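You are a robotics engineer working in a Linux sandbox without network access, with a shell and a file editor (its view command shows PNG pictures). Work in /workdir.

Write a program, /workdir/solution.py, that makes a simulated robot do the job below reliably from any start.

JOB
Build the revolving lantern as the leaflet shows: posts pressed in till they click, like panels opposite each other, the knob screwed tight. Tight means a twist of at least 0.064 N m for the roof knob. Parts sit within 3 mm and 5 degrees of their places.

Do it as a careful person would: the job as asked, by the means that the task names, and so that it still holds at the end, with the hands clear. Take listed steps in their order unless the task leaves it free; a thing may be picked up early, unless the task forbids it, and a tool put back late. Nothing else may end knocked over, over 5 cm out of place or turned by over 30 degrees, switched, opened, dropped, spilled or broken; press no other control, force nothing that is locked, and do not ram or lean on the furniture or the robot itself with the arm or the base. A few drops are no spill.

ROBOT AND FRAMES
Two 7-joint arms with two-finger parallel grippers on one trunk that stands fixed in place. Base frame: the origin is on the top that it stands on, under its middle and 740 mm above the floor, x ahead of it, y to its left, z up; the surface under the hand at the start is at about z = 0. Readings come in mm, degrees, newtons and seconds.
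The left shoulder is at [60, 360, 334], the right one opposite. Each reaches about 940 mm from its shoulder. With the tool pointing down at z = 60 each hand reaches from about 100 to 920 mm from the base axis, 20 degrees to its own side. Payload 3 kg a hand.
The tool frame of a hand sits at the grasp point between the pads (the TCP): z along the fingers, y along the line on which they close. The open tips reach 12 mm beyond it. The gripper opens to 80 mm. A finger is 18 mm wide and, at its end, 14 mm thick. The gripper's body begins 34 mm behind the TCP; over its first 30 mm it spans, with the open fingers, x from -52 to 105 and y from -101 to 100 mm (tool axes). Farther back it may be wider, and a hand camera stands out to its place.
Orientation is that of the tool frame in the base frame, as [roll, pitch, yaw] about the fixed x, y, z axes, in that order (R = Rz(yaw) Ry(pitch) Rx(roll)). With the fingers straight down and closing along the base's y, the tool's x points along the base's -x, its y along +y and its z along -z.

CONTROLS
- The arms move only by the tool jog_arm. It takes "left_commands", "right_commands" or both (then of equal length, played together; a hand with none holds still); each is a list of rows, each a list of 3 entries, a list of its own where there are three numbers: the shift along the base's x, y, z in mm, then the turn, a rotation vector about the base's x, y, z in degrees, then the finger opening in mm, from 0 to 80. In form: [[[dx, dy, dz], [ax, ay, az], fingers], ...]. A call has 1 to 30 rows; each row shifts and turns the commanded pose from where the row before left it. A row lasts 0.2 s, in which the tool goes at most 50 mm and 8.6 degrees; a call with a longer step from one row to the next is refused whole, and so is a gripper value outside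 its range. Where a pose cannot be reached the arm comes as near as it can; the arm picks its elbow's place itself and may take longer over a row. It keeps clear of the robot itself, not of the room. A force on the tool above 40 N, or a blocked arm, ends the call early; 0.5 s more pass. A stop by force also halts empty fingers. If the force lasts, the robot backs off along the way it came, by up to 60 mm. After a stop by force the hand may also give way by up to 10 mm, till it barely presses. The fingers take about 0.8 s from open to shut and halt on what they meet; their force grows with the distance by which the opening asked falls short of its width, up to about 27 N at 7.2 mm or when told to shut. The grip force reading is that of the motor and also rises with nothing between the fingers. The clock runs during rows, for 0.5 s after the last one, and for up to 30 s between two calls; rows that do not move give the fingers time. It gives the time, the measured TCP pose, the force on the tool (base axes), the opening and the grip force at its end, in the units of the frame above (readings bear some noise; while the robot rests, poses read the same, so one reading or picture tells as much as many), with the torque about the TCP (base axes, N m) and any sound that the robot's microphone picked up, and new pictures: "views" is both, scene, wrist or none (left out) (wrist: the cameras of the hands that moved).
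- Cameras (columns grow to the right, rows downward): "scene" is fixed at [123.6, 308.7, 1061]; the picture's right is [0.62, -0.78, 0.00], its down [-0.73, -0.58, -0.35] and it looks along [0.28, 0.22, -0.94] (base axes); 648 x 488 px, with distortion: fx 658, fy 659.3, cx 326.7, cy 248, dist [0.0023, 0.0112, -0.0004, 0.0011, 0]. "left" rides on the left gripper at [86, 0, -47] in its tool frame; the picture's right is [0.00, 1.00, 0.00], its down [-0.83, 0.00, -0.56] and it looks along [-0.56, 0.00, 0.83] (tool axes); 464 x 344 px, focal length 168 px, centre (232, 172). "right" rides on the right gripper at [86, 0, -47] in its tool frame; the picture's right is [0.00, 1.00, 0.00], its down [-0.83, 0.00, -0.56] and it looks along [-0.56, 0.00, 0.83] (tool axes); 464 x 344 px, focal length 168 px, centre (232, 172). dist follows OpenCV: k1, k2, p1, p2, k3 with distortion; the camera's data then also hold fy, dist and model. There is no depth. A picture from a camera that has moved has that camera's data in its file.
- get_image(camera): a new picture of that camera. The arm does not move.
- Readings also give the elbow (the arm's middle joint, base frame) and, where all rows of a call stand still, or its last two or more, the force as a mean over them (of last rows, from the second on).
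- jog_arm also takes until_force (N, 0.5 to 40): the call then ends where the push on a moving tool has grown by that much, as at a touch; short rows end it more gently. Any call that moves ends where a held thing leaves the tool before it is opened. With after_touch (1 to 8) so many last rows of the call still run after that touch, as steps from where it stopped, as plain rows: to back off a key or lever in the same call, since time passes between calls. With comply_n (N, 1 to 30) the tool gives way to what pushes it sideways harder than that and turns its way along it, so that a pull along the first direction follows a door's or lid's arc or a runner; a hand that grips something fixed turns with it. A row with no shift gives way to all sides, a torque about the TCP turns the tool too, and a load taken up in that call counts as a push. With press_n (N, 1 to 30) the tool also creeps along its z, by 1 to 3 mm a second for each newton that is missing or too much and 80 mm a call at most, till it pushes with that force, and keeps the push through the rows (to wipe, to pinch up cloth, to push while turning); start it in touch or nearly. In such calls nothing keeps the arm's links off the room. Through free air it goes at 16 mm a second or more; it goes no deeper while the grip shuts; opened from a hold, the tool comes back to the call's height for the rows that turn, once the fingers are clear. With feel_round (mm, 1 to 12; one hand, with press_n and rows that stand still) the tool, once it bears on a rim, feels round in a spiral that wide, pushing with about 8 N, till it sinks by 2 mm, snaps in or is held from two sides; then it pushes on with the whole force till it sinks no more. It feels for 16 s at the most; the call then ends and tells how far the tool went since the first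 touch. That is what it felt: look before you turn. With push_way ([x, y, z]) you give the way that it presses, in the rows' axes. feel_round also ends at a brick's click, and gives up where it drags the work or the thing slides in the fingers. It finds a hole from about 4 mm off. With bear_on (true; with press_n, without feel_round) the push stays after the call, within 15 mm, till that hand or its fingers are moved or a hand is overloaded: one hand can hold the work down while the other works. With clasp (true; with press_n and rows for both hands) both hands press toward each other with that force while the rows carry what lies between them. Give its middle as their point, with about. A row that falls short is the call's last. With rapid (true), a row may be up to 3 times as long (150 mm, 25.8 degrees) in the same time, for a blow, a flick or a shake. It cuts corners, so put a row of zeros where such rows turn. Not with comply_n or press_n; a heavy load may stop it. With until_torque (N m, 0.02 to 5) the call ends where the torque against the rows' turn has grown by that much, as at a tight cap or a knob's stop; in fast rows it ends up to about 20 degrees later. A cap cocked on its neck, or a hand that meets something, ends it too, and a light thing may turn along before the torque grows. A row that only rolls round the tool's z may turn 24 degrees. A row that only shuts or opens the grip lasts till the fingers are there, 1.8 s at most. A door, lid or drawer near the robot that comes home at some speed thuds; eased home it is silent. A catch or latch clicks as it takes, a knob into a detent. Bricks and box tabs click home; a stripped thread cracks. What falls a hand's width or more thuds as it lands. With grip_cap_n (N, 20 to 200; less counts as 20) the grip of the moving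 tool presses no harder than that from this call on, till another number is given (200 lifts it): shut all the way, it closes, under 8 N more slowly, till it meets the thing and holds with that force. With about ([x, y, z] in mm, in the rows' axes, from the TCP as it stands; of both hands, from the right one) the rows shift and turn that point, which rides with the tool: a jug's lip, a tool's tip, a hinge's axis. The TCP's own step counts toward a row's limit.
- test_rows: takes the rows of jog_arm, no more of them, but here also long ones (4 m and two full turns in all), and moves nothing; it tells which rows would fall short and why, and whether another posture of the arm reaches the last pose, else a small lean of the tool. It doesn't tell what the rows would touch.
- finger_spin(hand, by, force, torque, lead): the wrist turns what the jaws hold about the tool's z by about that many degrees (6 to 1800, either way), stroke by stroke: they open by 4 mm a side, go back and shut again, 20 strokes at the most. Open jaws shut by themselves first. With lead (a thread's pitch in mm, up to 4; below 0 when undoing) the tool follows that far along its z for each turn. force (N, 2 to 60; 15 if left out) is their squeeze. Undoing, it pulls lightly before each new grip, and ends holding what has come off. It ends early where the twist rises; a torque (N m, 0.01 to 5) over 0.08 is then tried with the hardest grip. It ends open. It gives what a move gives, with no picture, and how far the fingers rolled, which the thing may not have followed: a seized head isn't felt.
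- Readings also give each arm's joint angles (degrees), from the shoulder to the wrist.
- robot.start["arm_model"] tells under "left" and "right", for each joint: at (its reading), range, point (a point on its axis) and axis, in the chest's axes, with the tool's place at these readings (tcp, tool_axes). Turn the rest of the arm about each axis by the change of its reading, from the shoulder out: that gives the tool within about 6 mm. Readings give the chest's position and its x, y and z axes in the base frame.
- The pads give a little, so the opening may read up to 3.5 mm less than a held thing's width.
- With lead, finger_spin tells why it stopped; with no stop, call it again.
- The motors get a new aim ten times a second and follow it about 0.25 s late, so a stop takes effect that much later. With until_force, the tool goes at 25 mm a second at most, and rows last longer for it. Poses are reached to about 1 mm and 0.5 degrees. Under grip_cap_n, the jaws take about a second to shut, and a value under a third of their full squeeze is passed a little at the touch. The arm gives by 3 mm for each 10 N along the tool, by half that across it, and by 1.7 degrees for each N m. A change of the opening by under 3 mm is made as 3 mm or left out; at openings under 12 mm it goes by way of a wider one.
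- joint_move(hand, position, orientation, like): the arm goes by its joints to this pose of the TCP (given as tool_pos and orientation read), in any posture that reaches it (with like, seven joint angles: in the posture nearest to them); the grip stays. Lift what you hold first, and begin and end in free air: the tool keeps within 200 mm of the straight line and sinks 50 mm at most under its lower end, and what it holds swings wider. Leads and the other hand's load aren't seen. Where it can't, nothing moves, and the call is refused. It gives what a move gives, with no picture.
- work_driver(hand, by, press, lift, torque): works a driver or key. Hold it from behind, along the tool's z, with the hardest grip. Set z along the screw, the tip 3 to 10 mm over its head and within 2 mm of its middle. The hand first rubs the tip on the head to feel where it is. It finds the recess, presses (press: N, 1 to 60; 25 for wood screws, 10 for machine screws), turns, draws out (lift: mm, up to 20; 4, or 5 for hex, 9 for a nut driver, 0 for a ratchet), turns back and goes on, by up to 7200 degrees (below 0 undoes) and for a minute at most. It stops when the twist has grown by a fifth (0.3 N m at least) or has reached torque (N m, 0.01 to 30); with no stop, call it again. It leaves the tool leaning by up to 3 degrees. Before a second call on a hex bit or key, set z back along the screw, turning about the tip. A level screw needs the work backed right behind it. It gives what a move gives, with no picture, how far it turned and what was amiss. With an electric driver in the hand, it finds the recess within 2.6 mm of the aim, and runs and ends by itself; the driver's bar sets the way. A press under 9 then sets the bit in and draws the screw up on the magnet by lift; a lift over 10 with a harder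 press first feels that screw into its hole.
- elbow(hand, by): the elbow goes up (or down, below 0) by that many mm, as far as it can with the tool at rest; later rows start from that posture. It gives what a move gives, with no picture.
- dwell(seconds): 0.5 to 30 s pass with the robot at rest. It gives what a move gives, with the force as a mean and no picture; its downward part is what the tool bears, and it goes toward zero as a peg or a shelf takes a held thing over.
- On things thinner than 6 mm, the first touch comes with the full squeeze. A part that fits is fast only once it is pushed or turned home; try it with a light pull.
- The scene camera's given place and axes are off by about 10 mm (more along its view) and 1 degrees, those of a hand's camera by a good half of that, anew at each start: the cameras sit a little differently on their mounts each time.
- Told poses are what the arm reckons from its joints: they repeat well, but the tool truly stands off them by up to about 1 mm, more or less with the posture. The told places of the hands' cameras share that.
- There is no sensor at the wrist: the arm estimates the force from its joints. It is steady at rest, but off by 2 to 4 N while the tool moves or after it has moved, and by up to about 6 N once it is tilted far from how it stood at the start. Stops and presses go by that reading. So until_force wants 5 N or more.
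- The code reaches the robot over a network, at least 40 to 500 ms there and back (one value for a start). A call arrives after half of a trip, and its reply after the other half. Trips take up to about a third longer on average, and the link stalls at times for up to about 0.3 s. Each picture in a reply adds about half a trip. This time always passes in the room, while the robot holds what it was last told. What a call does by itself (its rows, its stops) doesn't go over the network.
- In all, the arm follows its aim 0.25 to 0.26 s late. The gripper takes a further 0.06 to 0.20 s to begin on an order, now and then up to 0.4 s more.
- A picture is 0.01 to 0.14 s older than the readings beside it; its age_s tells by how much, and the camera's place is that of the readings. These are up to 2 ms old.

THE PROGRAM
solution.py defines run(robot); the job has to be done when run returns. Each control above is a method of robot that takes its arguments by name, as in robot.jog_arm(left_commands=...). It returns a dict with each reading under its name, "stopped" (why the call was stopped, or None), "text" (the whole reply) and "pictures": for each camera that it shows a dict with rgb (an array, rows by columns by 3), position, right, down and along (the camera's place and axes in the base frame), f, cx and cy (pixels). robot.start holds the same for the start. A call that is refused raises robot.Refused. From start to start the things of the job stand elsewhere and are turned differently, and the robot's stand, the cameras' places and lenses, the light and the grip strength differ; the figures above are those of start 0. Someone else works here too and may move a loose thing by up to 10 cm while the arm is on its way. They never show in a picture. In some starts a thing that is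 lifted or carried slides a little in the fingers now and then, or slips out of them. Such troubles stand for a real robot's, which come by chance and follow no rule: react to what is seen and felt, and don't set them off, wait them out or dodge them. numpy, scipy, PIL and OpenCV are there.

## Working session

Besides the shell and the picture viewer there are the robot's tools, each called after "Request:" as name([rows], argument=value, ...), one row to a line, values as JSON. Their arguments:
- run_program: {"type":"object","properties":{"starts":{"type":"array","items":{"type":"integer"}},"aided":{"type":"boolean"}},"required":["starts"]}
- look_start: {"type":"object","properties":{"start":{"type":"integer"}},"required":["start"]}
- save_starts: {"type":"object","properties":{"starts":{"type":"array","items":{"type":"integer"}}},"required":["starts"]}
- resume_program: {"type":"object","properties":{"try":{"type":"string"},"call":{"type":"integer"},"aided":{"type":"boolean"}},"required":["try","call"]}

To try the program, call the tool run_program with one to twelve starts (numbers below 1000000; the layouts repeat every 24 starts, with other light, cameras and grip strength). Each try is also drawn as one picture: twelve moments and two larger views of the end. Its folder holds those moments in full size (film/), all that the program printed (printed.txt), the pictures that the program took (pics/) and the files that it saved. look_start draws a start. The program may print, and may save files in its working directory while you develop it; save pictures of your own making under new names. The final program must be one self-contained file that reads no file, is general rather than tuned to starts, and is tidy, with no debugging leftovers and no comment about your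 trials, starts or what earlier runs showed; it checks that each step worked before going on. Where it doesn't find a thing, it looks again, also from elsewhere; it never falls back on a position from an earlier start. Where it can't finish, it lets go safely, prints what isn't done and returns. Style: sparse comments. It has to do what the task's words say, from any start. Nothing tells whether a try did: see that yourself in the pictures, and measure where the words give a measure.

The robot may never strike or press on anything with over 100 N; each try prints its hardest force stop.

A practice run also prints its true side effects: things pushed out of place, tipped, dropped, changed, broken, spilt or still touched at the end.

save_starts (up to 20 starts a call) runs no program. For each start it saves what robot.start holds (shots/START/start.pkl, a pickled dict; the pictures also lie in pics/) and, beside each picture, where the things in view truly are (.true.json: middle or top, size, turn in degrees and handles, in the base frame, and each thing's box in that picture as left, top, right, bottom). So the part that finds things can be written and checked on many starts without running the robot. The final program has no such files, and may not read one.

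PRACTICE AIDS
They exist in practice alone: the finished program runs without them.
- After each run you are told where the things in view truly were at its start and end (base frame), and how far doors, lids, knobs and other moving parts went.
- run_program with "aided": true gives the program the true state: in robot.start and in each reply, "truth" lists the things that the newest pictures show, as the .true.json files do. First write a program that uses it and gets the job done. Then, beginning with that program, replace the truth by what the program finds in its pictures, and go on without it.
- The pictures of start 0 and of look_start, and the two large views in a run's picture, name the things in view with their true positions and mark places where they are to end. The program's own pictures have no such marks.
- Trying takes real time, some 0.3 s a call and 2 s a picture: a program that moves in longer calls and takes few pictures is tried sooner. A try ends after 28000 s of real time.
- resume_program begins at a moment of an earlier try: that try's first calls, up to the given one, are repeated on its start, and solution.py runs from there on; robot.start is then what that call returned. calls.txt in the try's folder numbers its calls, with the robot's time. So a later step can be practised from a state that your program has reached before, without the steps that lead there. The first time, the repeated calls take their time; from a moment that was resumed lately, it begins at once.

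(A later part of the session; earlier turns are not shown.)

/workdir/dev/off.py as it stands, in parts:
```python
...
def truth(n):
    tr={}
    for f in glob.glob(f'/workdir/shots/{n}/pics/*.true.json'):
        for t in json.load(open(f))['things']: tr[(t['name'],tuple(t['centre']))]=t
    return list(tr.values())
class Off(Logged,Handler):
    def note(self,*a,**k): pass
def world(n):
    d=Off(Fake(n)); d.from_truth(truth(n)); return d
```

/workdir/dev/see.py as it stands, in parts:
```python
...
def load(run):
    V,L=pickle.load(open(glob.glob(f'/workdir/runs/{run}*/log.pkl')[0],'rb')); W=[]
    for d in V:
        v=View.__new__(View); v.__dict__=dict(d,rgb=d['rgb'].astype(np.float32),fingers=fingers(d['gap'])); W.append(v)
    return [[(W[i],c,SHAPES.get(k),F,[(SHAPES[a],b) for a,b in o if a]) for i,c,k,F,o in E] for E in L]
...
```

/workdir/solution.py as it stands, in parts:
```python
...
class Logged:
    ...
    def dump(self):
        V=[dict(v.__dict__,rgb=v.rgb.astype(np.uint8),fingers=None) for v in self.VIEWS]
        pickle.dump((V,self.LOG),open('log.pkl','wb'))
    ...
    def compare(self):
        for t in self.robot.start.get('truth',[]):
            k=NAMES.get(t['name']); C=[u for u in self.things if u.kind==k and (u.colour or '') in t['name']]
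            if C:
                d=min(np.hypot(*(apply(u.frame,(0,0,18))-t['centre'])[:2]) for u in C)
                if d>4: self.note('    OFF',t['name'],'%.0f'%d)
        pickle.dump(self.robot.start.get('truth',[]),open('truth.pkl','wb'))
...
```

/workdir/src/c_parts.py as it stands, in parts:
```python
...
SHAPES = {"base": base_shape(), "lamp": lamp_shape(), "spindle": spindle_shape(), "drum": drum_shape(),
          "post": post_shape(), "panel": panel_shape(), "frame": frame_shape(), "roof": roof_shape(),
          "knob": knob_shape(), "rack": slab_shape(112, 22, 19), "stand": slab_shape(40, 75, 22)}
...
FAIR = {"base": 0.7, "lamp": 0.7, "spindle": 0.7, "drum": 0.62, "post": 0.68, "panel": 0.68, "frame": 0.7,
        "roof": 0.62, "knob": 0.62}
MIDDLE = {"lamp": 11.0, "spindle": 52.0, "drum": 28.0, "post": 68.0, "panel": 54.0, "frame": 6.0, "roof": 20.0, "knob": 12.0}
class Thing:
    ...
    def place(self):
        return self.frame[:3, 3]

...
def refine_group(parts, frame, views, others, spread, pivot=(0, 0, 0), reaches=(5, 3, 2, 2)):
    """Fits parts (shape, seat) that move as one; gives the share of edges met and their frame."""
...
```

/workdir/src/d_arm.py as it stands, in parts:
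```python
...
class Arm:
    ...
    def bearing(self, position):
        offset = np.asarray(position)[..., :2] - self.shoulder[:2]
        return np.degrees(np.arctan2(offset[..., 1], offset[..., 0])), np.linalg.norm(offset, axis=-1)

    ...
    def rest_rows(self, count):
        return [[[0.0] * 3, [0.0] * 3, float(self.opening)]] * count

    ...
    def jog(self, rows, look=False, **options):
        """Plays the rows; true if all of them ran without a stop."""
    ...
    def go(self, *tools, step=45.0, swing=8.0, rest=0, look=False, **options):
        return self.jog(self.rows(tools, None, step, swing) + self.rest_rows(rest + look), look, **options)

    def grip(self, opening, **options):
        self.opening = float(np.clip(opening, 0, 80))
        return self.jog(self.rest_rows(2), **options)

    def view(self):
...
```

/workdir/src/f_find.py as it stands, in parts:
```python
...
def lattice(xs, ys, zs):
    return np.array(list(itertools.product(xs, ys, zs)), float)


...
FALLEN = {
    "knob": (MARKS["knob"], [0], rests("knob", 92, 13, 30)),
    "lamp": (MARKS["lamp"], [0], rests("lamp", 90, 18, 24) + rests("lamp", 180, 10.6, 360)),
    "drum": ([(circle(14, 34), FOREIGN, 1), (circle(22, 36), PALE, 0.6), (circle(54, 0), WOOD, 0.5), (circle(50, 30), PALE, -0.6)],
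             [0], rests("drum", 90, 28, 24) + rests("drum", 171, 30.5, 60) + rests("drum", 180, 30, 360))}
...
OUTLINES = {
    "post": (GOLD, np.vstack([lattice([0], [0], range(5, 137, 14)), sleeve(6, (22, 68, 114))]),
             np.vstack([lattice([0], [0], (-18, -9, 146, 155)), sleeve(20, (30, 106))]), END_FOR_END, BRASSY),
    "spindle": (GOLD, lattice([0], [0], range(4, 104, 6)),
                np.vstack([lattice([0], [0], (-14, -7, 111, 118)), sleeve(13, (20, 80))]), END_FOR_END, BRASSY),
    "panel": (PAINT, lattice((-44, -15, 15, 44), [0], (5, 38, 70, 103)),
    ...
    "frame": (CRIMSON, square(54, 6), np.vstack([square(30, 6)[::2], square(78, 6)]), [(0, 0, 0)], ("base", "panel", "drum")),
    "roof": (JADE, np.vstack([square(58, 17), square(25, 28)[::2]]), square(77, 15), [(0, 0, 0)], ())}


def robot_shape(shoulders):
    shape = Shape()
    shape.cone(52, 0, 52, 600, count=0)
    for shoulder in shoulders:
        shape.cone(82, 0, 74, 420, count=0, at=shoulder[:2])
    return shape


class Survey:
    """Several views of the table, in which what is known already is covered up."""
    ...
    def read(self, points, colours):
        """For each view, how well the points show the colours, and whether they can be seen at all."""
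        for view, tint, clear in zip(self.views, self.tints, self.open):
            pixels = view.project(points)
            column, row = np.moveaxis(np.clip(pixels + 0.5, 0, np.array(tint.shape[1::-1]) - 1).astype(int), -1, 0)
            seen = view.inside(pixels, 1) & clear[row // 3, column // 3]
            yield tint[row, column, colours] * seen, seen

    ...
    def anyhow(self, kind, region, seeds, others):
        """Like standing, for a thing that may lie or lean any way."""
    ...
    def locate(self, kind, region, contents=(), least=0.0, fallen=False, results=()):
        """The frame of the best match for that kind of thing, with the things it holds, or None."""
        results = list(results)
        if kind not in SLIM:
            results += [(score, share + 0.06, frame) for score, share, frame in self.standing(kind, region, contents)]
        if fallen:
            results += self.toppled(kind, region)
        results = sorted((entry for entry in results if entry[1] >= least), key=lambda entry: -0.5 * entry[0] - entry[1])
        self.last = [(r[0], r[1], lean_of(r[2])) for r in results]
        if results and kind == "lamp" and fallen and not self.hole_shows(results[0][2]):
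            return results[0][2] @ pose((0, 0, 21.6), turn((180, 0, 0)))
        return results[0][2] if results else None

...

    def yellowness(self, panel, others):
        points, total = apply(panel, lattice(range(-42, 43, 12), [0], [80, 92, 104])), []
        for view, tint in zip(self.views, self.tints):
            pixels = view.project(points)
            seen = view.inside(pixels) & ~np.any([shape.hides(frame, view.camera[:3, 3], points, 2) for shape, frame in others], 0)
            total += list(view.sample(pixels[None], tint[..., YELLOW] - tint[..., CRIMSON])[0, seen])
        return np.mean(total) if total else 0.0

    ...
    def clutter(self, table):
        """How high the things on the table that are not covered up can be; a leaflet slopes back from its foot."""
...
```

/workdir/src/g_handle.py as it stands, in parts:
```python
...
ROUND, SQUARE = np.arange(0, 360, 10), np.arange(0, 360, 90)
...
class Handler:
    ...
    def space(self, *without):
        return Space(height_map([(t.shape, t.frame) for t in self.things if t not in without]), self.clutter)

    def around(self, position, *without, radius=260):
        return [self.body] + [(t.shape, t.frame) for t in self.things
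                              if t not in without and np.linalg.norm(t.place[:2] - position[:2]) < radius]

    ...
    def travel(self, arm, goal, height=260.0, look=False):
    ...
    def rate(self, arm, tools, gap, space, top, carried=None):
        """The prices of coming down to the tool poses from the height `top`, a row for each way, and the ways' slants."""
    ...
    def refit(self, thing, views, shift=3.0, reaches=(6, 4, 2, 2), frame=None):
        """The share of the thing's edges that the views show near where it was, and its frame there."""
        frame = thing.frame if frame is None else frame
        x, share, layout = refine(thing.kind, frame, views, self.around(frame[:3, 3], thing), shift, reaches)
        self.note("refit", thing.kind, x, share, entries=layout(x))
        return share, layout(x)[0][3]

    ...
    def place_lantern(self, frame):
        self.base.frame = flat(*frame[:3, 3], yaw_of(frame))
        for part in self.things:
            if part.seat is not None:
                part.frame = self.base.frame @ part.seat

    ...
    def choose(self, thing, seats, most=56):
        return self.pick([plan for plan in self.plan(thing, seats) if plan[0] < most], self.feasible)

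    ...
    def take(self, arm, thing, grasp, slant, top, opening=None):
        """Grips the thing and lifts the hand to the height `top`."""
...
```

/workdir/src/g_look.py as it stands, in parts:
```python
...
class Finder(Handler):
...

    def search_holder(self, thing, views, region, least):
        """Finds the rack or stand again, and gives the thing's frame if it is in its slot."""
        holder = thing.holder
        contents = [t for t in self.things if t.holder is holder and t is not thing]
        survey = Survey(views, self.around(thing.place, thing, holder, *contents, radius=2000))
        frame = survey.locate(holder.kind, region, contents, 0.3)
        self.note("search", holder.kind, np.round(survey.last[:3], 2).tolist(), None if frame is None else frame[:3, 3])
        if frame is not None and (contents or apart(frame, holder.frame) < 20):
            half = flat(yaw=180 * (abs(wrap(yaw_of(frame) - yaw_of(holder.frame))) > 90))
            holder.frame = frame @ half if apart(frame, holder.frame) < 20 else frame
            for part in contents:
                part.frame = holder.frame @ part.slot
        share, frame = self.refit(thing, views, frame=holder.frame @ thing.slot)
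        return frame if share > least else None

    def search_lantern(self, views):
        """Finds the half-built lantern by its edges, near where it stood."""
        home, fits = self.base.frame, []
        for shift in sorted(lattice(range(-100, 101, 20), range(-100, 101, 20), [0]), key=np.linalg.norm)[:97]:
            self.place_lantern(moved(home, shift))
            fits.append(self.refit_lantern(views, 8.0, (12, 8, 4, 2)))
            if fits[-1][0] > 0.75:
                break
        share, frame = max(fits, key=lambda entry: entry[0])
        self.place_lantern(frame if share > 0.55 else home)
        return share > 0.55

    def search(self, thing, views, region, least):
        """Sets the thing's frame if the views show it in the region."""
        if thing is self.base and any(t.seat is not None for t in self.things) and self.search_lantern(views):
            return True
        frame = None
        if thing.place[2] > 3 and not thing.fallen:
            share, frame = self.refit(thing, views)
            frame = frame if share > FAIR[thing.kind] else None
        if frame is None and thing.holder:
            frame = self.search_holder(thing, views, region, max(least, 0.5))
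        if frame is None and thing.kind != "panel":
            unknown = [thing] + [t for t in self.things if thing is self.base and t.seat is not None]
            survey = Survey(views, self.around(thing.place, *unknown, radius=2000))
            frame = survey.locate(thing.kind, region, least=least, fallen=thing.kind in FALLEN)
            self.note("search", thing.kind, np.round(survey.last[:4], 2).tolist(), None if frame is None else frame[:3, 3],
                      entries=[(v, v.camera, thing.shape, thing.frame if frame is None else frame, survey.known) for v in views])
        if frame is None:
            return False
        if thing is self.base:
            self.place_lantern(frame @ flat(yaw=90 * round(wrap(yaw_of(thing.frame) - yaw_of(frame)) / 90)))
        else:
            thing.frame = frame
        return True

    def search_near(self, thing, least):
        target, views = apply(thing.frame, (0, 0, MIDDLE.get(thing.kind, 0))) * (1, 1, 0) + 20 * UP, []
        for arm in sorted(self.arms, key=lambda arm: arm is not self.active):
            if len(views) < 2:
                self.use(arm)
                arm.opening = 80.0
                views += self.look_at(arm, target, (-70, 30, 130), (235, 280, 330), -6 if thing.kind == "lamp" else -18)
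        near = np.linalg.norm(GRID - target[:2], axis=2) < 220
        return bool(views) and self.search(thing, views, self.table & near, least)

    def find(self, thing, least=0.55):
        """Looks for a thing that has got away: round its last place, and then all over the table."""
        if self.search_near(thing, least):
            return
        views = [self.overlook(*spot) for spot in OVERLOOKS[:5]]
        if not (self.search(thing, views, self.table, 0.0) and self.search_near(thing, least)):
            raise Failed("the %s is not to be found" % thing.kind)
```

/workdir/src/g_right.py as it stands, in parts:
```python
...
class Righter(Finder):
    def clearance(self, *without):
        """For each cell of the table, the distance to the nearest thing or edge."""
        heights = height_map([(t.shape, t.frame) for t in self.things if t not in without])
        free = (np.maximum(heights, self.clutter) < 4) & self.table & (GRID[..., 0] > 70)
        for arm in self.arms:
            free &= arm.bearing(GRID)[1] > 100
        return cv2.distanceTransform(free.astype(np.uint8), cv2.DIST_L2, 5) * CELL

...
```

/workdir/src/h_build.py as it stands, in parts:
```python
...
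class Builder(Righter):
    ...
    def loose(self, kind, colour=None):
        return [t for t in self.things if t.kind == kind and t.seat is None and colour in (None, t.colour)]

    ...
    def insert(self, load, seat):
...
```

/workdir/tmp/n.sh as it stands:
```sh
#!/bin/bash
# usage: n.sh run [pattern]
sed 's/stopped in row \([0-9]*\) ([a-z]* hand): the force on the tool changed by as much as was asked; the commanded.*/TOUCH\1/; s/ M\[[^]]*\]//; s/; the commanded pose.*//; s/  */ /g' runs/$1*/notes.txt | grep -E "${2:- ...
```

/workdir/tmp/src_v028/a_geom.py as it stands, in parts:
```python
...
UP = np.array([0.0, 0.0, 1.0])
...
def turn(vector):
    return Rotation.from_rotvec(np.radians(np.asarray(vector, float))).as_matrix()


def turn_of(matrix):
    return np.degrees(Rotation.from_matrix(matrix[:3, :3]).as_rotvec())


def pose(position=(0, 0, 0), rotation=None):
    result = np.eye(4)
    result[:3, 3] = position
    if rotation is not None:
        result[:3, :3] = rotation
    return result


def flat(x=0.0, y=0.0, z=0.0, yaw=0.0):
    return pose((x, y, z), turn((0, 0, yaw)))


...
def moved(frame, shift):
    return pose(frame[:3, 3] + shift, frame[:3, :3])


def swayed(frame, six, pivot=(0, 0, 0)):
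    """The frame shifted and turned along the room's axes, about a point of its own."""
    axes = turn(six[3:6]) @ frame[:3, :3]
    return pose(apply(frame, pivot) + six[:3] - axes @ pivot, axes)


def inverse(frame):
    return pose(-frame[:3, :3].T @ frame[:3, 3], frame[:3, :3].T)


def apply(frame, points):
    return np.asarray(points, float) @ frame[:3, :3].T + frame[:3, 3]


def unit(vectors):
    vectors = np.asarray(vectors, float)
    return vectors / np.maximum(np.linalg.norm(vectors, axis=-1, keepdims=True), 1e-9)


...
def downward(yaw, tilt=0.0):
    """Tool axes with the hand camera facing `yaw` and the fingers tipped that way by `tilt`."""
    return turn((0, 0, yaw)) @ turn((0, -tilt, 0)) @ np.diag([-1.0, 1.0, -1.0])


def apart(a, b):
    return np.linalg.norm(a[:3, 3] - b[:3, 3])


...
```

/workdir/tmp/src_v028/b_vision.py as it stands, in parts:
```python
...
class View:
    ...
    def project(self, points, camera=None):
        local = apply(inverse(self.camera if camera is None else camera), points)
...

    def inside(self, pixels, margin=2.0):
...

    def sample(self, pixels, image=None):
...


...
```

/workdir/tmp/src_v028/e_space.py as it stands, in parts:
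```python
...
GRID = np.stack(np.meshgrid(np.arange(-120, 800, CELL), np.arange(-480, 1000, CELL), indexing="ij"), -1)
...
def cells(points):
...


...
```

View /workdir/tmp/a.png

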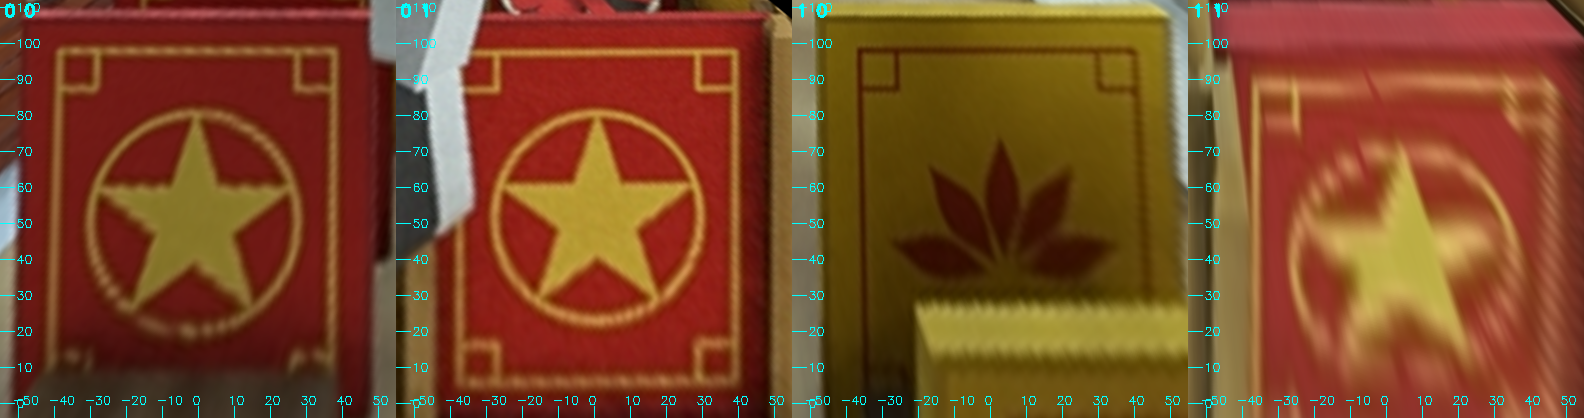

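```bash
cd /workdir && python3 - <<'E'
p='src/f_find.py'; s=open(p).read()
s=s.replace('''    def yellowness(self''','''    def right_way_up(self, panel, colour):
        """The panel's frame, turned over if its emblem stands on its head."""
        def ink(frame):
            return sum(view.sample(view.project(apply(frame, EMBLEMS[colour]))[None])[0, :, 1].mean() for view in self.views)

        return (max if colour == "red" else min)(panel, panel @ pose((0, 0, 108), turn((0, 180, 0))), key=ink)

    def yellowness(self''')
s=s.replace('''def robot_shape(''','''EMBLEMS = {"red": np.array([turn((0, 72 * k, 0)) @ (0, 0, 18) + 53 * UP for k in range(5)]),
           "yellow": lattice((-26, -20, 20, 26), [0], [42])}


def robot_shape(''')
s=s.replace('''(0, 0, 0)], ())}


EMBLEMS''','''(0, 0, 0)], ())}
EMBLEMS''')
s=s.replace("results += [(score, share + 0.06, frame) for score","results += [(score, share + 0.06 * (fallen or bool(results)), frame) for score")
open(p,'w').write(s)

p='src/g_look.py'; s=open(p).read()
old=s[s.index("    def search_holder"):s.index("    def search_lantern")]
new='''    def search_holder(self, thing, views):
        """Finds the rack or the stand anew if it is in view but not where it was."""
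        holder = thing.holder
        contents = [t for t in self.things if t.holder is holder and t is not thing]
        views = [view for view in views if view.inside(view.project(holder.place), 30) and apart(view.camera, holder.frame) < 450]
        others = self.around(holder.place, thing, holder, *contents, radius=400)
        parts = [(holder.shape, np.eye(4))] + [(t.shape, t.slot) for t in contents]
        if len(views) < 2 or refine_group(parts, holder.frame, views, others, (3, 3, 0.01, 0.01, 0.01, 2))[0] > 0.5:
            return
        survey = Survey(views, others)
        frame = survey.locate(holder.kind, np.linalg.norm(GRID - holder.place[:2], axis=2) < 130, contents + [thing], 0.55)
        self.note("search", holder.kind, np.round(survey.last[:3], 2).tolist(), None if frame is None else frame[:3, 3])
        if frame is not None:
            holder.frame = frame
            for part in contents + [thing]:
                part.frame = frame @ part.slot

'''
s=s.replace(old,new)
old=s[s.index("        frame = None\n        if thing.place[2] > 3"):s.index("        if thing is self.base:\n            self.place_lantern(frame @")]
new='''        if thing.holder:
            self.search_holder(thing, views)
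        unknown = [thing] + [t for t in self.things if thing is self.base and t.seat is not None]
        others, results = self.around(thing.place, *unknown, radius=2000), []
        if thing.kind in OUTLINES:
            alike = [(t.shape, t.frame) for t in self.things if t is not thing and t.kind in OUTLINES[thing.kind][4]]
            seeds = [thing.frame] + ([thing.holder.frame @ thing.slot] if thing.holder else [])
            results = Survey(views, [self.body] + alike).anyhow(thing.kind, region, seeds, others)
        elif thing.place[2] > 3 and not thing.fallen:
            share, frame = self.refit(thing, views)
            results = [(1.0, share, frame)] * (share > FAIR[thing.kind] and apart(views[0].camera, frame) < 400)
        survey = Survey(views, others)
        frame = survey.locate(thing.kind, region, least=least, fallen=thing.kind in FALLEN, results=results)
        self.note("search", thing.kind, np.round(survey.last[:4], 2).tolist(), None if frame is None else frame[:3, 3],
                  entries=[(v, v.camera, thing.shape, thing.frame if frame is None else frame, survey.known) for v in views])
        if frame is None:
            return False
        if thing.kind == "panel":
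            frame = survey.right_way_up(frame, thing.colour) if frame[2, 2] < 0.7 else frame
'''
s=s.replace(old,new)
s=s.replace('''target, views = apply(thing.frame, (0, 0, MIDDLE.get(thing.kind, 0))) * (1, 1, 0) + 20 * UP, []''','''target, views = apply(thing.frame, (0, 0, MIDDLE.get(thing.kind, 0))), []
        target[2] = np.clip(target[2], 20, 70)''')
open(p,'w').write(s)
E
cat > dev/e17.py <<'E'
class Dev(Logged,Builder):
    def tr(self,tag,near):
        arm=self.active; arm.jog(arm.rest_rows(1),look=True); self.note(tag,arm=arm,entries=[(arm.view(),arm.view().camera,SHAPES['panel'],self.p.frame,[])])
        self.truth(arm,'panel','frame',near=near)
    def refind(self):
        self.find(self.p); self.truth(self.active,'panel',near=apply(self.p.frame,(0,0,54))); self.note('found',apply(self.p.frame,(0,0,54)),self.p.frame[:3,2],self.p.frame[:3,1])
    def lay(self,wall):
        p=self.p=self.loose('panel','red')[0]; free=self.clearance()
        sides=[wall.frame@flat(yaw=y) for y in SQUARE]
        side=max(sides,key=lambda f:min(free[cells(apply(f,(0,150,0)))],70)+min(free[cells(apply(f,(0,220,0)))],70)-0.2*abs(self.arms[0].bearing(apply(f,(0,150,0)))[1]-450))
        seat=side@flat(0,80,0)
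        arm,grasp,slant,top,goal=self.choose(p,[seat]); load=self.take(arm,p,grasp,slant,top)
        self.travel(arm,moved(goal,10*UP),top); arm.go(goal,step=4,until_force=6)
        arm.go(swayed(arm.tool,np.r_[0,0,0,-14*side[:3,0]],apply(inverse(arm.tool),seat[:3,3])),step=5,swing=3)
        arm.grip(70); arm.go(moved(arm.tool,40*UP+30*side[:3,1]),step=20); self.load=None
        p.frame=seat@pose((0,0,1.5),turn((-90,0,0))); self.refind(); return side
    def pinch(self,chord):
        p=self.p; best=[]
        for arm in [self.active]:
          for sx in (1,-1):
            c=apply(p.frame,(49*sx,0,108)); d=unit(apply(p.frame,(48*sx,0,107))-c); yaw=np.degrees(np.arctan2(d[1],d[0]))
            for y in (yaw,yaw+180):
                t=pose((*(c+d*(chord/2-9))[:2],12.3),downward(y)); best.append((self.rate(arm,[t],80,self.space(p),150)[0][0][0],arm,t))
        price,arm,t=min(best,key=lambda e:e[0]); self.note('pinch price',price); arm.opening=chord+10.0
        self.travel(arm,moved(t,40*UP),200); arm.go(moved(t,8*UP),moved(t,-2*UP),step=4,until_force=5); self.note('table',arm=arm)
        arm.go(moved(arm.tool,1.5*UP),rest=1); self.tr('before',t[:3,3])
        arm.grip(chord-8); self.tr('shut',t[:3,3]); arm.go(moved(arm.tool,25*UP),step=5); self.tr('lifted',t[:3,3])
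        arm.go(moved(arm.tool,-24*UP),step=5); arm.grip(80); arm.go(moved(arm.tool,120*UP)); self.refind()
    def flip(self,side,gap=36.0):
        p=self.p; arm=self.active; u=unit(p.frame[:3,2]*(1,1,0)); top=apply(p.frame,(0,0,108))*(1,1,0)
        slack=(p.place-apply(side,(0,68,0)))@u; foot=top-(108+slack)*u; w=np.cross(UP,u); yaw=np.degrees(np.arctan2(w[1],w[0]))
        def tool(y,tip,roll):
            axes=turn(roll*w)@downward(y); s=np.sign(axes[:,1]@u); return pose(tip-axes@(0,s*gap/2,12),axes)
        y=min((yaw,yaw+180),key=lambda y:self.rate(arm,[tool(y,top,4)],gap,self.space(p),150)[0][0][0])
        arm.opening=gap; t=tool(y,top+7*u+UP,4); self.note('slack',slack,u)
        self.travel(arm,moved(t,40*UP),200); arm.go(moved(t,8*UP),moved(t,-3*UP),step=3,until_force=5); self.note('table',t[2,3],arm=arm)
        arm.go(moved(arm.tool,1.0*UP),rest=2); self.note('eased',arm=arm); z0=(arm.tool-t)[2,3]+1
        def at(a): 
            push=4+np.interp(a,(0,55),(0,13)); r=np.radians(a)
            return tool(y,foot+(108*np.cos(r)-push)*u+(z0+108*np.sin(r)-np.interp(a,(40,65),(0,2.5)))*UP,np.interp(a,(15,90),(4,-20)))
        arm.go(at(0),step=5); self.tr('pushed',top)
        arm.go(*[at(a) for a in range(3,31,3)]); self.tr('30',top)
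        arm.go(*[at(a) for a in range(33,61,3)]); self.tr('60',top)
        arm.go(*[at(a) for a in range(63,100,3)]); self.tr('99',top)
        t=moved(arm.tool,6*UP); t2=moved(t,9*u); arm.go(t,t2,step=3); self.tr('let',top)
        arm.go(t2@pose((0,0,22)),step=4,until_force=8); self.tr('down',top); arm.grip(0); self.tr('shut',top)
        arm.go(moved(arm.tool,30*UP),step=8); self.tr('lift',top)
def run(robot):
    d=Dev(robot)
    try:
        d.survey(); d.compare(); side=d.lay(d.things[1]); 
        d.pinch(66); d.flip(side)
    except Exception: d.note('EXC',traceback.format_exc()[-900:])
    d.dump()
E
./mk e17; python3 - <<'E'
import sys; sys.path.insert(0,'/workdir/dev')
exec(open('/workdir/dev/off.py').read())
for n in range(24):
    d=world(n); free=d.clearance() if hasattr(d,'clearance') else Righter.clearance(d); w=[t for t in d.things if t.kind=='frame']
    if w: print(n,[(int(min(free[cells(apply(w[0].frame@flat(yaw=y),(0,r,0)))] for r in(150,200))),int(d.arms[0].bearing(apply(w[0].frame@flat(yaw=y),(0,150,0)))[1])) for y in SQUARE])
E
```

```text
ATTR? self p 2197
ATTR? self p 2207
ATTR? self p 2219
ATTR? self p 2195
ATTR? self p 2195
ATTR? self p 2195
ATTR? self p 2195
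ATTR? self p 2195
ATTR? self p 2192
0 [(0, 211), (0, 103), (8, 313), (0, 363)]
1 [(64, 456), (28, 382), (31, 172), (0, 304)]
2 [(24, 319), (4, 112), (0, 202), (33, 361)]
3 [(8, 150), (0, 144), (0, 330), (0, 332)]
4 [(0, 287), (0, 429), (4, 348), (0, 140)]
5 [(0, 331), (0, 287), (0, 83), (0, 184)]
6 [(0, 402), (0, 209), (0, 196), (52, 395)]
7 [(0, 366), (16, 206), (0, 116), (0, 324)]
8 [(12, 214), (0, 49), (0, 261), (0, 334)]
9 [(36, 145), (0, 201), (12, 376), (4, 349)]
10 [(0, 436), (0, 233), (8, 248), (0, 445)]
11 [(0, 385), (0, 178), (0, 227), (0, 410)]
12 [(43, 234), (0, 60), (12, 271), (16, 353)]
13 [(12, 412), (63, 203), (4, 326), (0, 485)]
14 [(0, 191), (0, 358), (0, 328), (4, 124)]
15 [(0, 238), (0, 37), (0, 242), (0, 337)]
16 [(0, 374), (0, 182), (0, 179), (0, 373)]
17 [(0, 450), (0, 294), (16, 170), (4, 380)]
18 [(0, 374), (20, 165), (0, 297), (0, 448)]
19 [(4, 374), (0, 280), (0, 76), (0, 259)]
20 [(12, 440), (0, 233), (0, 262), (82, 456)]
21 [(0, 459), (0, 445), (0, 238), (0, 264)]
22 [(0, 272), (0, 204), (0, 415), (31, 453)]
23 [(5, 403), (21, 343), (4, 131), (0, 248)]
```

Request:
run_program(starts=[20,1], aided=true)

```text
start 20: the program ran to its end; ended at 276 s after 137 calls; force stops 0; side effects: none; picture: runs/033_start20/film.png
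truly, at the start (base frame, mm): lantern base middle [370.0, -132.0, 11.0], turned 89.0 degrees; red lantern panel middle [325.0, 389.0, 59.0], turned -98.0 degrees; yellow lantern panel middle [404.0, 377.0, 59.0], turned -98.0 degrees; red lantern panel middle [364.0, 383.0, 59.0], turned -98.0 degrees; yellow lantern panel middle [443.0, 371.0, 59.0], turned -98.0 degrees; round lamp middle [236.0, 405.0, 12.0], turned -159.0 degrees; brass spindle middle [210.0, 270.0, 56.0], turned -91.0 degrees; picture drum middle [371.0, 12.0, 29.0], turned -5.0 degrees; top frame middle [230.0, 77.0, 6.0], turned -98.0 degrees; lantern roof middle [424.0, 136.0, 36.0], turned 3.0 degrees; grooved post middle [390.0, 267.0, 75.0], turned -91.0 degrees; grooved post middle [345.0, 267.0, 75.0], turned -91.0 degrees; grooved post middle [300.0, 268.0, 75.0], turned -91.0 degrees; grooved post middle [255.0, 269.0, 75.0], turned -91.0 degrees; roof knob middle [509.0, 365.0, 13.0], turned 93.0 degrees; lantern leaflet middle [625.0, 59.0, 133.0], turned -85.0 degrees
truly, at the end (base frame, mm): lantern base middle [370.0, -132.0, 11.0], turned 89.0 degrees; red lantern panel middle [214.0, -39.0, 2.0], turned 172.0 degrees; yellow lantern panel middle [404.0, 377.0, 59.0], turned -99.0 degrees; red lantern panel middle [365.0, 383.0, 59.0], turned -99.0 degrees; yellow lantern panel middle [444.0, 371.0, 59.0], turned -99.0 degrees; round lamp middle [236.0, 405.0, 12.0], turned -159.0 degrees; brass spindle middle [210.0, 270.0, 56.0], turned -91.0 degrees; picture drum middle [371.0, 12.0, 29.0], turned -5.0 degrees; top frame middle [230.0, 81.0, 6.0], turned -98.0 degrees; lantern roof middle [424.0, 136.0, 36.0], turned 3.0 degrees; grooved post middle [390.0, 267.0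, 75.0], turned -91.0 degrees; grooved post middle [345.0, 267.0, 75.0], turned -91.0 degrees; grooved post middle [300.0, 268.0, 75.0], turned -91.0 degrees; grooved post middle [255.0, 269.0, 75.0], turned -91.0 degrees; roof knob middle [509.0, 365.0, 13.0], turned 93.0 degrees; post holder middle [300.0, 268.0, 10.0], turned 89.0 degrees

start 1: the program ran to its end; ended at 320 s after 139 calls; force stops 0; side effects: none; picture: runs/033_start1/film.png
truly, at the start (base frame, mm): lantern base middle [326.0, -86.0, 11.0], turned -101.0 degrees; red lantern panel middle [421.0, 395.0, 59.0], turned -94.0 degrees; yellow lantern panel middle [501.0, 390.0, 59.0], turned -94.0 degrees; red lantern panel middle [461.0, 392.0, 59.0], turned -94.0 degrees; yellow lantern panel middle [541.0, 387.0, 59.0], turned -94.0 degrees; round lamp middle [300.0, 362.0, 12.0], turned 163.0 degrees; brass spindle middle [261.0, 274.0, 56.0], turned -89.0 degrees; picture drum middle [493.0, -48.0, 29.0], turned 36.0 degrees; top frame middle [139.0, 59.0, 6.0], turned 178.0 degrees; lantern roof middle [447.0, 99.0, 36.0], turned -101.0 degrees; grooved post middle [441.0, 275.0, 75.0], turned -89.0 degrees; grooved post middle [396.0, 275.0, 75.0], turned -89.0 degrees; grooved post middle [351.0, 275.0, 75.0], turned -89.0 degrees; grooved post middle [306.0, 274.0, 75.0], turned -89.0 degrees; roof knob middle [325.0, 189.0, 13.0], turned -175.0 degrees; lantern leaflet middle [651.0, 8.0, 133.0], turned -88.0 degrees
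truly, at the end (base frame, mm): lantern base middle [326.0, -86.0, 11.0], turned -101.0 degrees; red lantern panel middle [421.0, 395.0, 59.0], turned -94.0 degrees; yellow lantern panel middle [501.0, 390.0, 59.0], turned -94.0 degrees; red lantern panel middle [131.0, -58.0, 2.0], turned 178.0 degrees; yellow lantern panel middle [541.0, 387.0, 59.0], turned -94.0 degrees; round lamp middle [300.0, 362.0, 12.0], turned 163.0 degrees; brass spindle middle [261.0, 274.0, 56.0], turned -89.0 degrees; picture drum middle [493.0, -48.0, 29.0], turned 36.0 degrees; top frame middle [139.0, 64.0, 6.0], turned 178.0 degrees; lantern roof middle [447.0, 99.0, 36.0], turned -101.0 degrees; grooved post middle [441.0, 275.0, 75.0], turned -89.0 degrees; grooved post middle [396.0, 275.0, 75.0], turned -89.0 degrees; grooved post middle [351.0, 275.0, 75.0], turned -89.0 degrees; grooved post middle [306.0, 274.0, 75.0], turned -89.0 degrees; roof knob middle [325.0, 189.0, 13.0], turned -175.0 degrees; bronze bush middle [235.0, -250.0, 11.0], turned -90.0 degrees
```

```bash
cd /workdir; for r in 033_start20 033_start1; do tmp/n.sh $r | grep -v -E "^(posture| no|stock|#[0-9]+ refit)" | sed -n '/^shut/,$p' | cut -c1-150; done
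```

```text
shut r t167 [325.8 388.1 95.4] F[ 2. -0.6 -1.2] gap 3.0/36 
#7 search panel [[0.91, 0.97, 90.07], [0.91, 0.62, 83.48], [0.78, 0.58, 118.61], [0.76, 0.56, 89.28]] [220.93 2.2 0.87]
 truth red lantern panel [214.0, -52.0, 2.0] 173.00 90 [0.0, 3.0]
found [214.29 -51.39 0.8 ] [-0.12 -0.99 -0. ] [ 0. -0. 1.]
pinch price 3.20
table r t213 [241.3 -91.9 12.5] F[ 1.2 0.4 -1. ] gap 75.9/0 TOUCH12
#8 before r t214 [241.4 -92.1 13.9] F[ 1.3 0.4 -2.8] gap 75.9/0 
 truth red lantern panel [214.0, -52.0, 2.0] 173.00 90 [0.0, 3.0]
#9 shut r t216 [241.4 -92.1 13.9] F[ 1.6 0.6 -2.6] gap 57.7/0 
 truth red lantern panel [212.0, -48.0, 2.0] 172.00 90 [0.0, 3.0]
#10 lifted r t219 [241.7 -92.1 38.9] F[ 0.1 -0.1 -2.1] gap 57.7/0 
 truth red lantern panel [212.0, -48.0, 2.0] 172.00 90 [0.0, 3.0]
#11 search panel [[0.91, 0.93, 90.37], [0.77, 0.62, 109.94], [0.74, 0.6, 91.75], [0.74, 0.58, 91.54]] [220.49 5.13 0.72]
 truth red lantern panel [212.0, -48.0, 2.0] 172.00 90 [0.0, 3.0]
found [212.64 -48.3 0.37] [-0.15 -0.99 -0.01] [ 0. -0.01 1. ]
slack 4.80 [-0.15 -0.99 -0. ]
table 14.23 r t253 [207.1 -92.5 14.6] F[0.5 0.6 1.1] gap 35.6/0 TOUCH15
eased r t254 [207.1 -92.6 15.7] F[-0.4 1.2 -0.7] gap 35.6/0 
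#12 pushed r t256 [209.2 -76.4 15.2] F[ 1. -1.3 -1.6] gap 35.6/1 
 truth red lantern panel [214.0, -40.0, 2.0] 172.00 90 [0.0, 3.0]
#13 30 r t260 [211.8 -53.3 68.5] F[ 2.3 0. -1.6] gap 35.6/0 
 truth red lantern panel [214.0, -39.0, 2.0] 172.00 90 [0.0, 3.0]
#14 60 r t263 [218.7 -7.4 102.4] F[ 1. -0.1 -2.7] gap 35.6/0 
 truth red lantern panel [214.0, -39.0, 2.0] 172.00 90 [0.0, 3.0]
#15 99 r t267 [228.8 64.4 112. ] F[ 0.8 -0.3 -0.8] gap 35.6/0 
 truth red lantern panel [214.0, -39.0, 2.0] 172.00 90 [0.0, 3.0]
#16 let r t270 [228.1 55.9 117.9] F[ 0.1 1.9 -1.6] gap 35.6/0 
 truth red lantern panel [214.0, -39.0, 2.0] 172.00 90 [0.0, 3.0]
#17 down r t272 [225.9 47.9 97.7] F[ 0.6 2.3 -0.5] gap 35.6/0 
 truth red lantern panel [214.0, -39.0, 2.0] 172.00 90 [0.0, 3.0]
#18 shut r t274 [225.9 47.9 97.7] F[ 0.5 2.2 -0.5] gap 0.0/28 
 truth red lantern panel [214.0, -39.0, 2.0] 172.00 90 [0.0, 3.0]
#19 lift r t276 [226. 47.3 127.3] F[ 1.1 1.9 -3.4] gap 0.0/28 
 truth red lantern panel [214.0, -39.0, 2.0] 172.00 90 [0.0, 3.0]
shut l t192 [461.9 391.5 95.5] F[ 1. -0.7 1.5] gap 3.0/28 
#7 search panel [[0.92, 0.96, 90.11], [0.81, 0.95, 89.87], [0.73, 0.66, 89.19], [0.92, 0.56, 98.82]] [135.95 -18.88 1.28]
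 truth red lantern panel [135.0, -72.0, 2.0] 178.00 90 [0.0, 3.0]
found [133.91 -72.84 1.18] [-0.04 -1. -0. ] [-0.01 0. -1. ]
pinch price 0.00
table l t248 [ 164.5 -111. 12.6] F[ 1.1 -0.5 1.3] gap 75.6/0 TOUCH11
#8 before l t250 [ 164.1 -110.9 14.4] F[ 0.4 -0.5 -0.5] gap 75.6/0 
 truth red lantern panel [135.0, -72.0, 2.0] 178.00 90 [0.0, 3.0]
#9 shut l t252 [ 164.1 -110.9 14.3] F[ 0.5 -0.5 -0.6] gap 57.8/0 
 truth red lantern panel [131.0, -70.0, 2.0] 179.00 90 [0.0, 3.0]
#10 lifted l t256 [ 165.1 -111.1 39.5] F[-0.3 -0.7 -0.8] gap 57.8/0 
 truth red lantern panel [131.0, -70.0, 2.0] 179.00 90 [0.0, 3.0]
#11 search panel [[0.92, 0.96, 90.27], [0.92, 0.74, 90.49], [0.84, 0.75, 106.99], [0.84, 0.75, 90.67]] [131.49 -16.32 1.4 ]
 truth red lantern panel [131.0, -70.0, 2.0] 179.00 90 [0.0, 3.0]
found [130.67 -70.31 1.14] [-0.02 -1. -0. ] [-0.01 0. -1. ]
slack 7.15 [-0.02 -1. -0. ]
table 14.23 l t290 [ 129.6 -116.1 14.8] F[ 0.5 -0.4 1.4] gap 35.6/0 TOUCH15
eased l t292 [ 129.7 -115.4 15.9] F[ 0.6 -1.1 0.4] gap 35.6/0 
#12 pushed l t294 [130.5 -96.6 15.7] F[-0.1 -1.8 -0.1] gap 35.6/0 
 truth red lantern panel [131.0, -59.0, 2.0] 178.00 90 [0.0, 3.0]
#13 30 l t298 [130.1 -73.1 68. ] F[-0.5 -0.6 -0.6] gap 35.6/0 
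 truth red lantern panel [131.0, -58.0, 2.0] 178.00 90 [0.0, 3.0]
#14 60 l t302 [131.6 -26.3 103.1] F[-0.3 -1.4 -1. ] gap 35.6/0 
 truth red lantern panel [131.0, -58.0, 2.0] 178.00 90 [0.0, 3.0]
#15 99 l t307 [132.8 45.9 112.1] F[-1.4 -2. 0.5] gap 35.6/0 
 truth red lantern panel [131.0, -58.0, 2.0] 178.00 90 [0.0, 3.0]
#16 let l t311 [132.4 36.9 118. ] F[-0.4 0.2 -0.3] gap 35.6/0 
 truth red lantern panel [131.0, -58.0, 2.0] 178.00 90 [0.0, 3.0]
#17 down l t314 [132.3 29.5 97.6] F[ 0. -0.4 0.7] gap 35.6/0 
 truth red lantern panel [131.0, -58.0, 2.0] 178.00 90 [0.0, 3.0]
#18 shut l t317 [132.3 29.4 97.6] F[-0.1 -0.6 0.8] gap 0.0/22 
 truth red lantern panel [131.0, -58.0, 2.0] 178.00 90 [0.0, 3.0]
#19 lift l t319 [132.5 29.5 127.5] F[-0.9 0.5 -0.9] gap 0.0/23 
 truth red lantern panel [131.0, -58.0, 2.0] 178.00 90 [0.0, 3.0]
```

```bash
cd /workdir && tail -3 runs/033_start20/calls.txt | cut -c1-150; cat > dev/e18.py <<'E'
class Dev(Logged,Builder):
    def get(self,name):
        arm=self.active; arm.jog(arm.rest_rows(1),look=True)
        T=[t for t in arm.reading['truth'] if t['name']==name]; return min(T,key=lambda t:np.hypot(t['centre'][0]-214,t['centre'][1]+30))
    def tr(self,tag):
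        arm=self.active; t=self.get('red lantern panel'); self.note(tag,t['centre'],t['yaw'],t['tilt'],t['foot_top_z'],arm=arm,entries=[(arm.view(),arm.view().camera,SHAPES['panel'],flat(),[])]); return t
    def trial(self,name,path,roll=4.0,gap=36.0,ease=1.0,step=1.0):
        arm=self.active; t=self.get('red lantern panel'); u=turn((0,0,t['yaw']))@(0,1,0); u*=-np.sign(u[1]); top=np.array(t['centre'])*(1,1,0)+54*u
        w=np.cross(UP,u); yaw=np.degrees(np.arctan2(w[1],w[0])); y=min((yaw,yaw+180),key=lambda y:np.linalg.norm(turn_of(downward(y).T@arm.tool[:3,:3])))
        def tool(tip,roll):
            axes=turn(roll*w)@downward(y); s=np.sign(axes[:,1]@u); return pose(tip-axes@(0,s*gap/2,12),axes)
        arm.opening=gap; t=tool(top+8*u+UP,roll)
        arm.go(moved(t,30*UP),moved(t,5*UP),step=20); arm.go(moved(t,-3*UP),step=2,until_force=5); self.note(name,'table',t[2,3],arm=arm)
        t=moved(arm.tool,ease*UP)
        arm.go(t,*[moved(t,-(8+a)*u+b*UP) for a,b in path],step=step); self.tr(name)
        arm.go(moved(arm.tool,12*u),moved(arm.tool,12*u+50*UP),step=20)
def run(robot):
    robot.start['arm_model']=pickle.load(open('/workdir/shots/20/start.pkl','rb'))['arm_model']
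    d=Dev(robot); d.active=d.arms[1]
    try:
        d.trial('1:1',[(3,0),(8,5),(11,12)],ease=0.5)
        d.trial('low',[(3,0),(9,3),(12,8)],ease=0.0,roll=2,gap=70)
        d.trial('fast',[(3,0),(8,5),(11,12)],ease=0.0,step=4)
    except Exception: d.note('EXC',traceback.format_exc()[-900:])
    d.dump()
E
./mk e18; grep -n "resum" -r dev/*.py | head -3
```

```text
135 274.2 s jog_arm
136 275.6 s jog_arm
137 276.3 s jog_arm
```

Request:
resume_program(try="033_start20", call=137, aided=true)

```text
start 20: the program ran to its end; ended at 309 s after 18 calls; force stops 0; side effects: none; picture: runs/034_start20/film.png
truly, at the start (base frame, mm): lantern base middle [370.0, -132.0, 11.0], turned 89.0 degrees; red lantern panel middle [325.0, 389.0, 59.0], turned -98.0 degrees; yellow lantern panel middle [404.0, 377.0, 59.0], turned -98.0 degrees; red lantern panel middle [364.0, 383.0, 59.0], turned -98.0 degrees; yellow lantern panel middle [443.0, 371.0, 59.0], turned -98.0 degrees; round lamp middle [236.0, 405.0, 12.0], turned -159.0 degrees; brass spindle middle [210.0, 270.0, 56.0], turned -91.0 degrees; picture drum middle [371.0, 12.0, 29.0], turned -5.0 degrees; top frame middle [230.0, 77.0, 6.0], turned -98.0 degrees; lantern roof middle [424.0, 136.0, 36.0], turned 3.0 degrees; grooved post middle [390.0, 267.0, 75.0], turned -91.0 degrees; grooved post middle [345.0, 267.0, 75.0], turned -91.0 degrees; grooved post middle [300.0, 268.0, 75.0], turned -91.0 degrees; grooved post middle [255.0, 269.0, 75.0], turned -91.0 degrees; roof knob middle [509.0, 365.0, 13.0], turned 93.0 degrees; lantern leaflet middle [625.0, 59.0, 133.0], turned -85.0 degrees
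truly, at the end (base frame, mm): lantern base middle [370.0, -132.0, 11.0], turned 89.0 degrees; red lantern panel middle [216.0, -23.0, 2.0], turned 172.0 degrees; yellow lantern panel middle [404.0, 377.0, 59.0], turned -99.0 degrees; red lantern panel middle [365.0, 383.0, 59.0], turned -99.0 degrees; yellow lantern panel middle [444.0, 371.0, 59.0], turned -99.0 degrees; round lamp middle [236.0, 405.0, 12.0], turned -159.0 degrees; brass spindle middle [210.0, 270.0, 56.0], turned -91.0 degrees; picture drum middle [371.0, 12.0, 29.0], turned -5.0 degrees; top frame middle [232.0, 98.0, 6.0], turned -98.0 degrees; lantern roof middle [424.0, 136.0, 36.0], turned 3.0 degrees; grooved post middle [390.0, 267.0, 75.0], turned -91.0 degrees; grooved post middle [345.0, 267.0, 75.0], turned -91.0 degrees; grooved post middle [300.0, 268.0, 75.0], turned -91.0 degrees; grooved post middle [255.0, 269.0, 75.0], turned -91.0 degrees; roof knob middle [509.0, 365.0, 13.0], turned 93.0 degrees; bronze bush middle [235.0, -250.0, 11.0], turned -90.0 degrees
```

```bash
cd /workdir && tmp/n.sh 034 | cut -c1-150; python3 dev/see.py 034 0rf,1rf,2rf 3 560
```

```text
1:1 table 14.23 r t282 [207.2 -82.6 14.3] F[ 0.7 -0.2 1.5] gap 35.9/0 TOUCH4
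#0 1:1 [214.0, -34.0, 2.0] 172.00 90 [0.0, 3.0] r t289 [210. -64.3 27.1] F[ 1.2 -1. -1.8] gap 35.9/0 
low table 14.21 r t294 [210.6 -61.3 14.1] F[ 1.2 0.4 -0.1] gap 69.7/0 TOUCH4
#1 low [215.0, -28.0, 2.0] 172.00 90 [0.0, 3.0] r t300 [213.2 -42.1 21.6] F[ 0.5 -0.2 -1.8] gap 69.7/0 
fast table 14.23 r t305 [207.6 -72.8 14.4] F[0.2 0.5 0. ] gap 35.9/0 TOUCH4
#2 fast [216.0, -23.0, 2.0] 172.00 90 [0.0, 3.0] r t308 [210.7 -53.5 26.3] F[ 0.4 -0.4 -2.6] gap 35.9/0 
```

View /workdir/tmp/a.png

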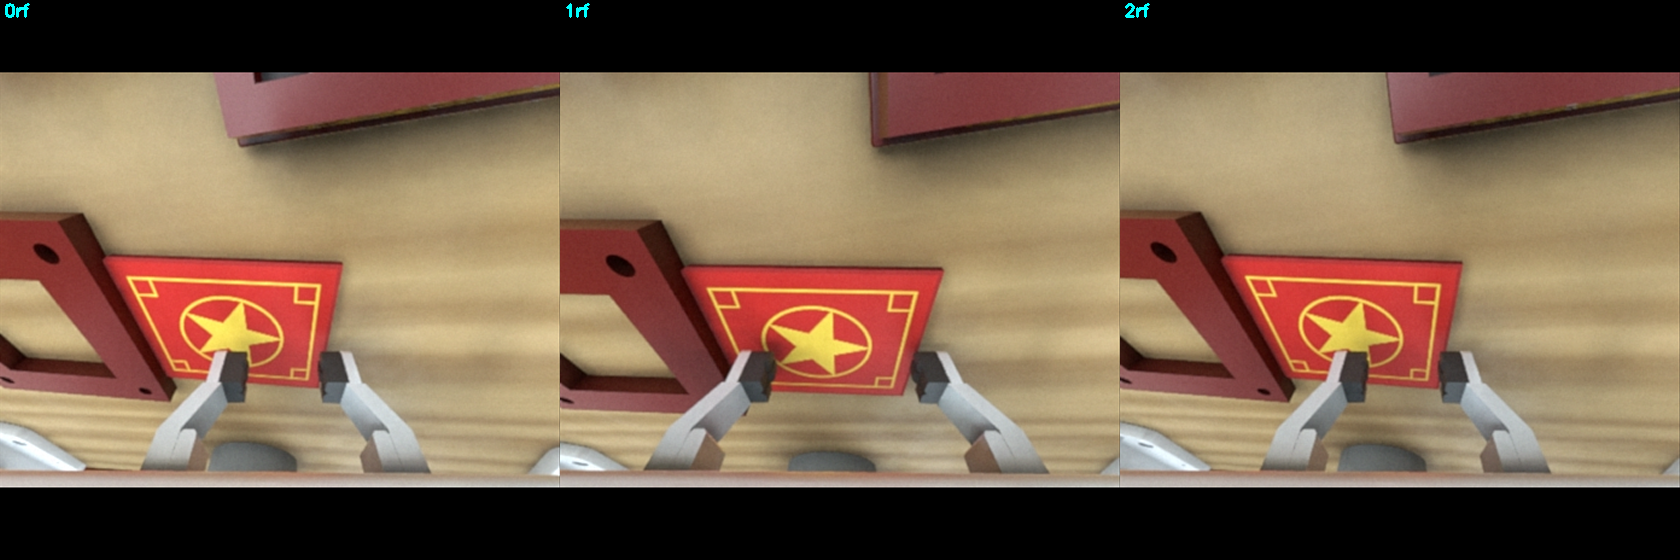

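```bash
cd /workdir && python3 - <<'E'
s=open('dev/e18.py').read()
old=s[s.index("        d.trial('1:1'"):s.index("    except Exception")]
new='''        L=d.arms[0]; L.opening=0.0; F=flat(230,81,0,-98); c=apply(F,(-54,0,23.5))
        R=d.active; R.go(moved(R.tool,np.array([0,-140,0])))
        t=pose(c,downward(-98,-12)); d.things=[]; d.clutter[:]=150; d.travel(L,moved(t,200*UP),300); L.go(moved(t,10*UP),step=30); L.go(moved(t,-6*UP),step=3,until_force=5)
        L.jog(L.rest_rows(5),press_n=14,push_way=[0,0,-1],bear_on=True); d.note('bear',arm=L)
        R.reading=L.reading
        d.trial('firm',[(2,0),(3,3),(3.5,12)],ease=0.3)
        d.trial('firm2',[(4,0),(6,3),(7,12)],ease=0.0,roll=2,gap=70)
'''
s=s.replace(old,new); open('dev/e18.py','w').write(s)
E
./mk e18
```

```text
(no output)
```

Request:
resume_program(try="033_start20", call=137, aided=true)

```text
start 20: the program ran to its end; ended at 320 s after 21 calls; force stops 0; side effects: lt frame is still touched; picture: runs/035_start20/film.png
truly, at the start (base frame, mm): lantern base middle [370.0, -132.0, 11.0], turned 89.0 degrees; red lantern panel middle [325.0, 389.0, 59.0], turned -98.0 degrees; yellow lantern panel middle [404.0, 377.0, 59.0], turned -98.0 degrees; red lantern panel middle [364.0, 383.0, 59.0], turned -98.0 degrees; yellow lantern panel middle [443.0, 371.0, 59.0], turned -98.0 degrees; round lamp middle [236.0, 405.0, 12.0], turned -159.0 degrees; brass spindle middle [210.0, 270.0, 56.0], turned -91.0 degrees; picture drum middle [371.0, 12.0, 29.0], turned -5.0 degrees; top frame middle [230.0, 77.0, 6.0], turned -98.0 degrees; lantern roof middle [424.0, 136.0, 36.0], turned 3.0 degrees; grooved post middle [390.0, 267.0, 75.0], turned -91.0 degrees;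 grooved post middle [345.0, 267.0, 75.0], turned -91.0 degrees; grooved post middle [300.0, 268.0, 75.0], turned -91.0 degrees; grooved post middle [255.0, 269.0, 75.0], turned -91.0 degrees; roof knob middle [509.0, 365.0, 13.0], turned 93.0 degrees; lantern leaflet middle [625.0, 59.0, 133.0], turned -85.0 degrees
truly, at the end (base frame, mm): lantern base middle [370.0, -132.0, 11.0], turned 89.0 degrees; red lantern panel middle [215.0, -39.0, 2.0], turned 172.0 degrees; picture drum middle [371.0, 12.0, 29.0], turned -5.0 degrees; top frame middle [231.0, 82.0, 5.0], turned -98.0 degrees; lantern roof middle [424.0, 136.0, 36.0], turned 3.0 degrees; bronze bush middle [235.0, -250.0, 11.0], turned -90.0 degrees; bronze bush middle [305.0, -250.0, 11.0], turned -90.0 degrees; juice strainer middle [390.0, -250.0, 13.0], turned -90.0 degrees; ringed roller middle [255.0, -345.0, 70.0], turned -90.0 degrees; roller holder middle [330.0, -345.0, 12.0], turned -90.0 degrees; fluted roller middle [345.0, -345.0, 81.0], turned -90.0 degrees; feed guide middle [421.0, -345.0, 46.0], turned -90.0 degrees; lantern leaflet middle [625.0, 59.0, 133.0], turned -85.0 degrees
```

```bash
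cd /workdir && tmp/n.sh 035 | cut -c1-190
```

```text
bear l t295 [237.6 134.5 24.8] F[-0.7 3.4 16.7] gap 0.0/25 
firm table 14.23 r t300 [207.4 -84.3 14.7] F[-0.2 1.9 1.5] gap 36.3/0 TOUCH5
#0 firm [214.0, -39.0, 8.0] 172.00 83 [0.0, 16.0] r t306 [208.4 -74.6 27.2] F[ 2.1 -2.1 -2.5] gap 36.8/2 
firm2 table 14.21 r t312 [209.9 -66.5 14. ] F[1.6 0. 0.7] gap 70.6/0 TOUCH5
#1 firm2 [215.0, -38.0, 7.0] 172.00 84 [0.0, 15.0] r t318 [212. -55.4 25.6] F[ -0.6 -11.1 0.1] gap 72.0/6 
```

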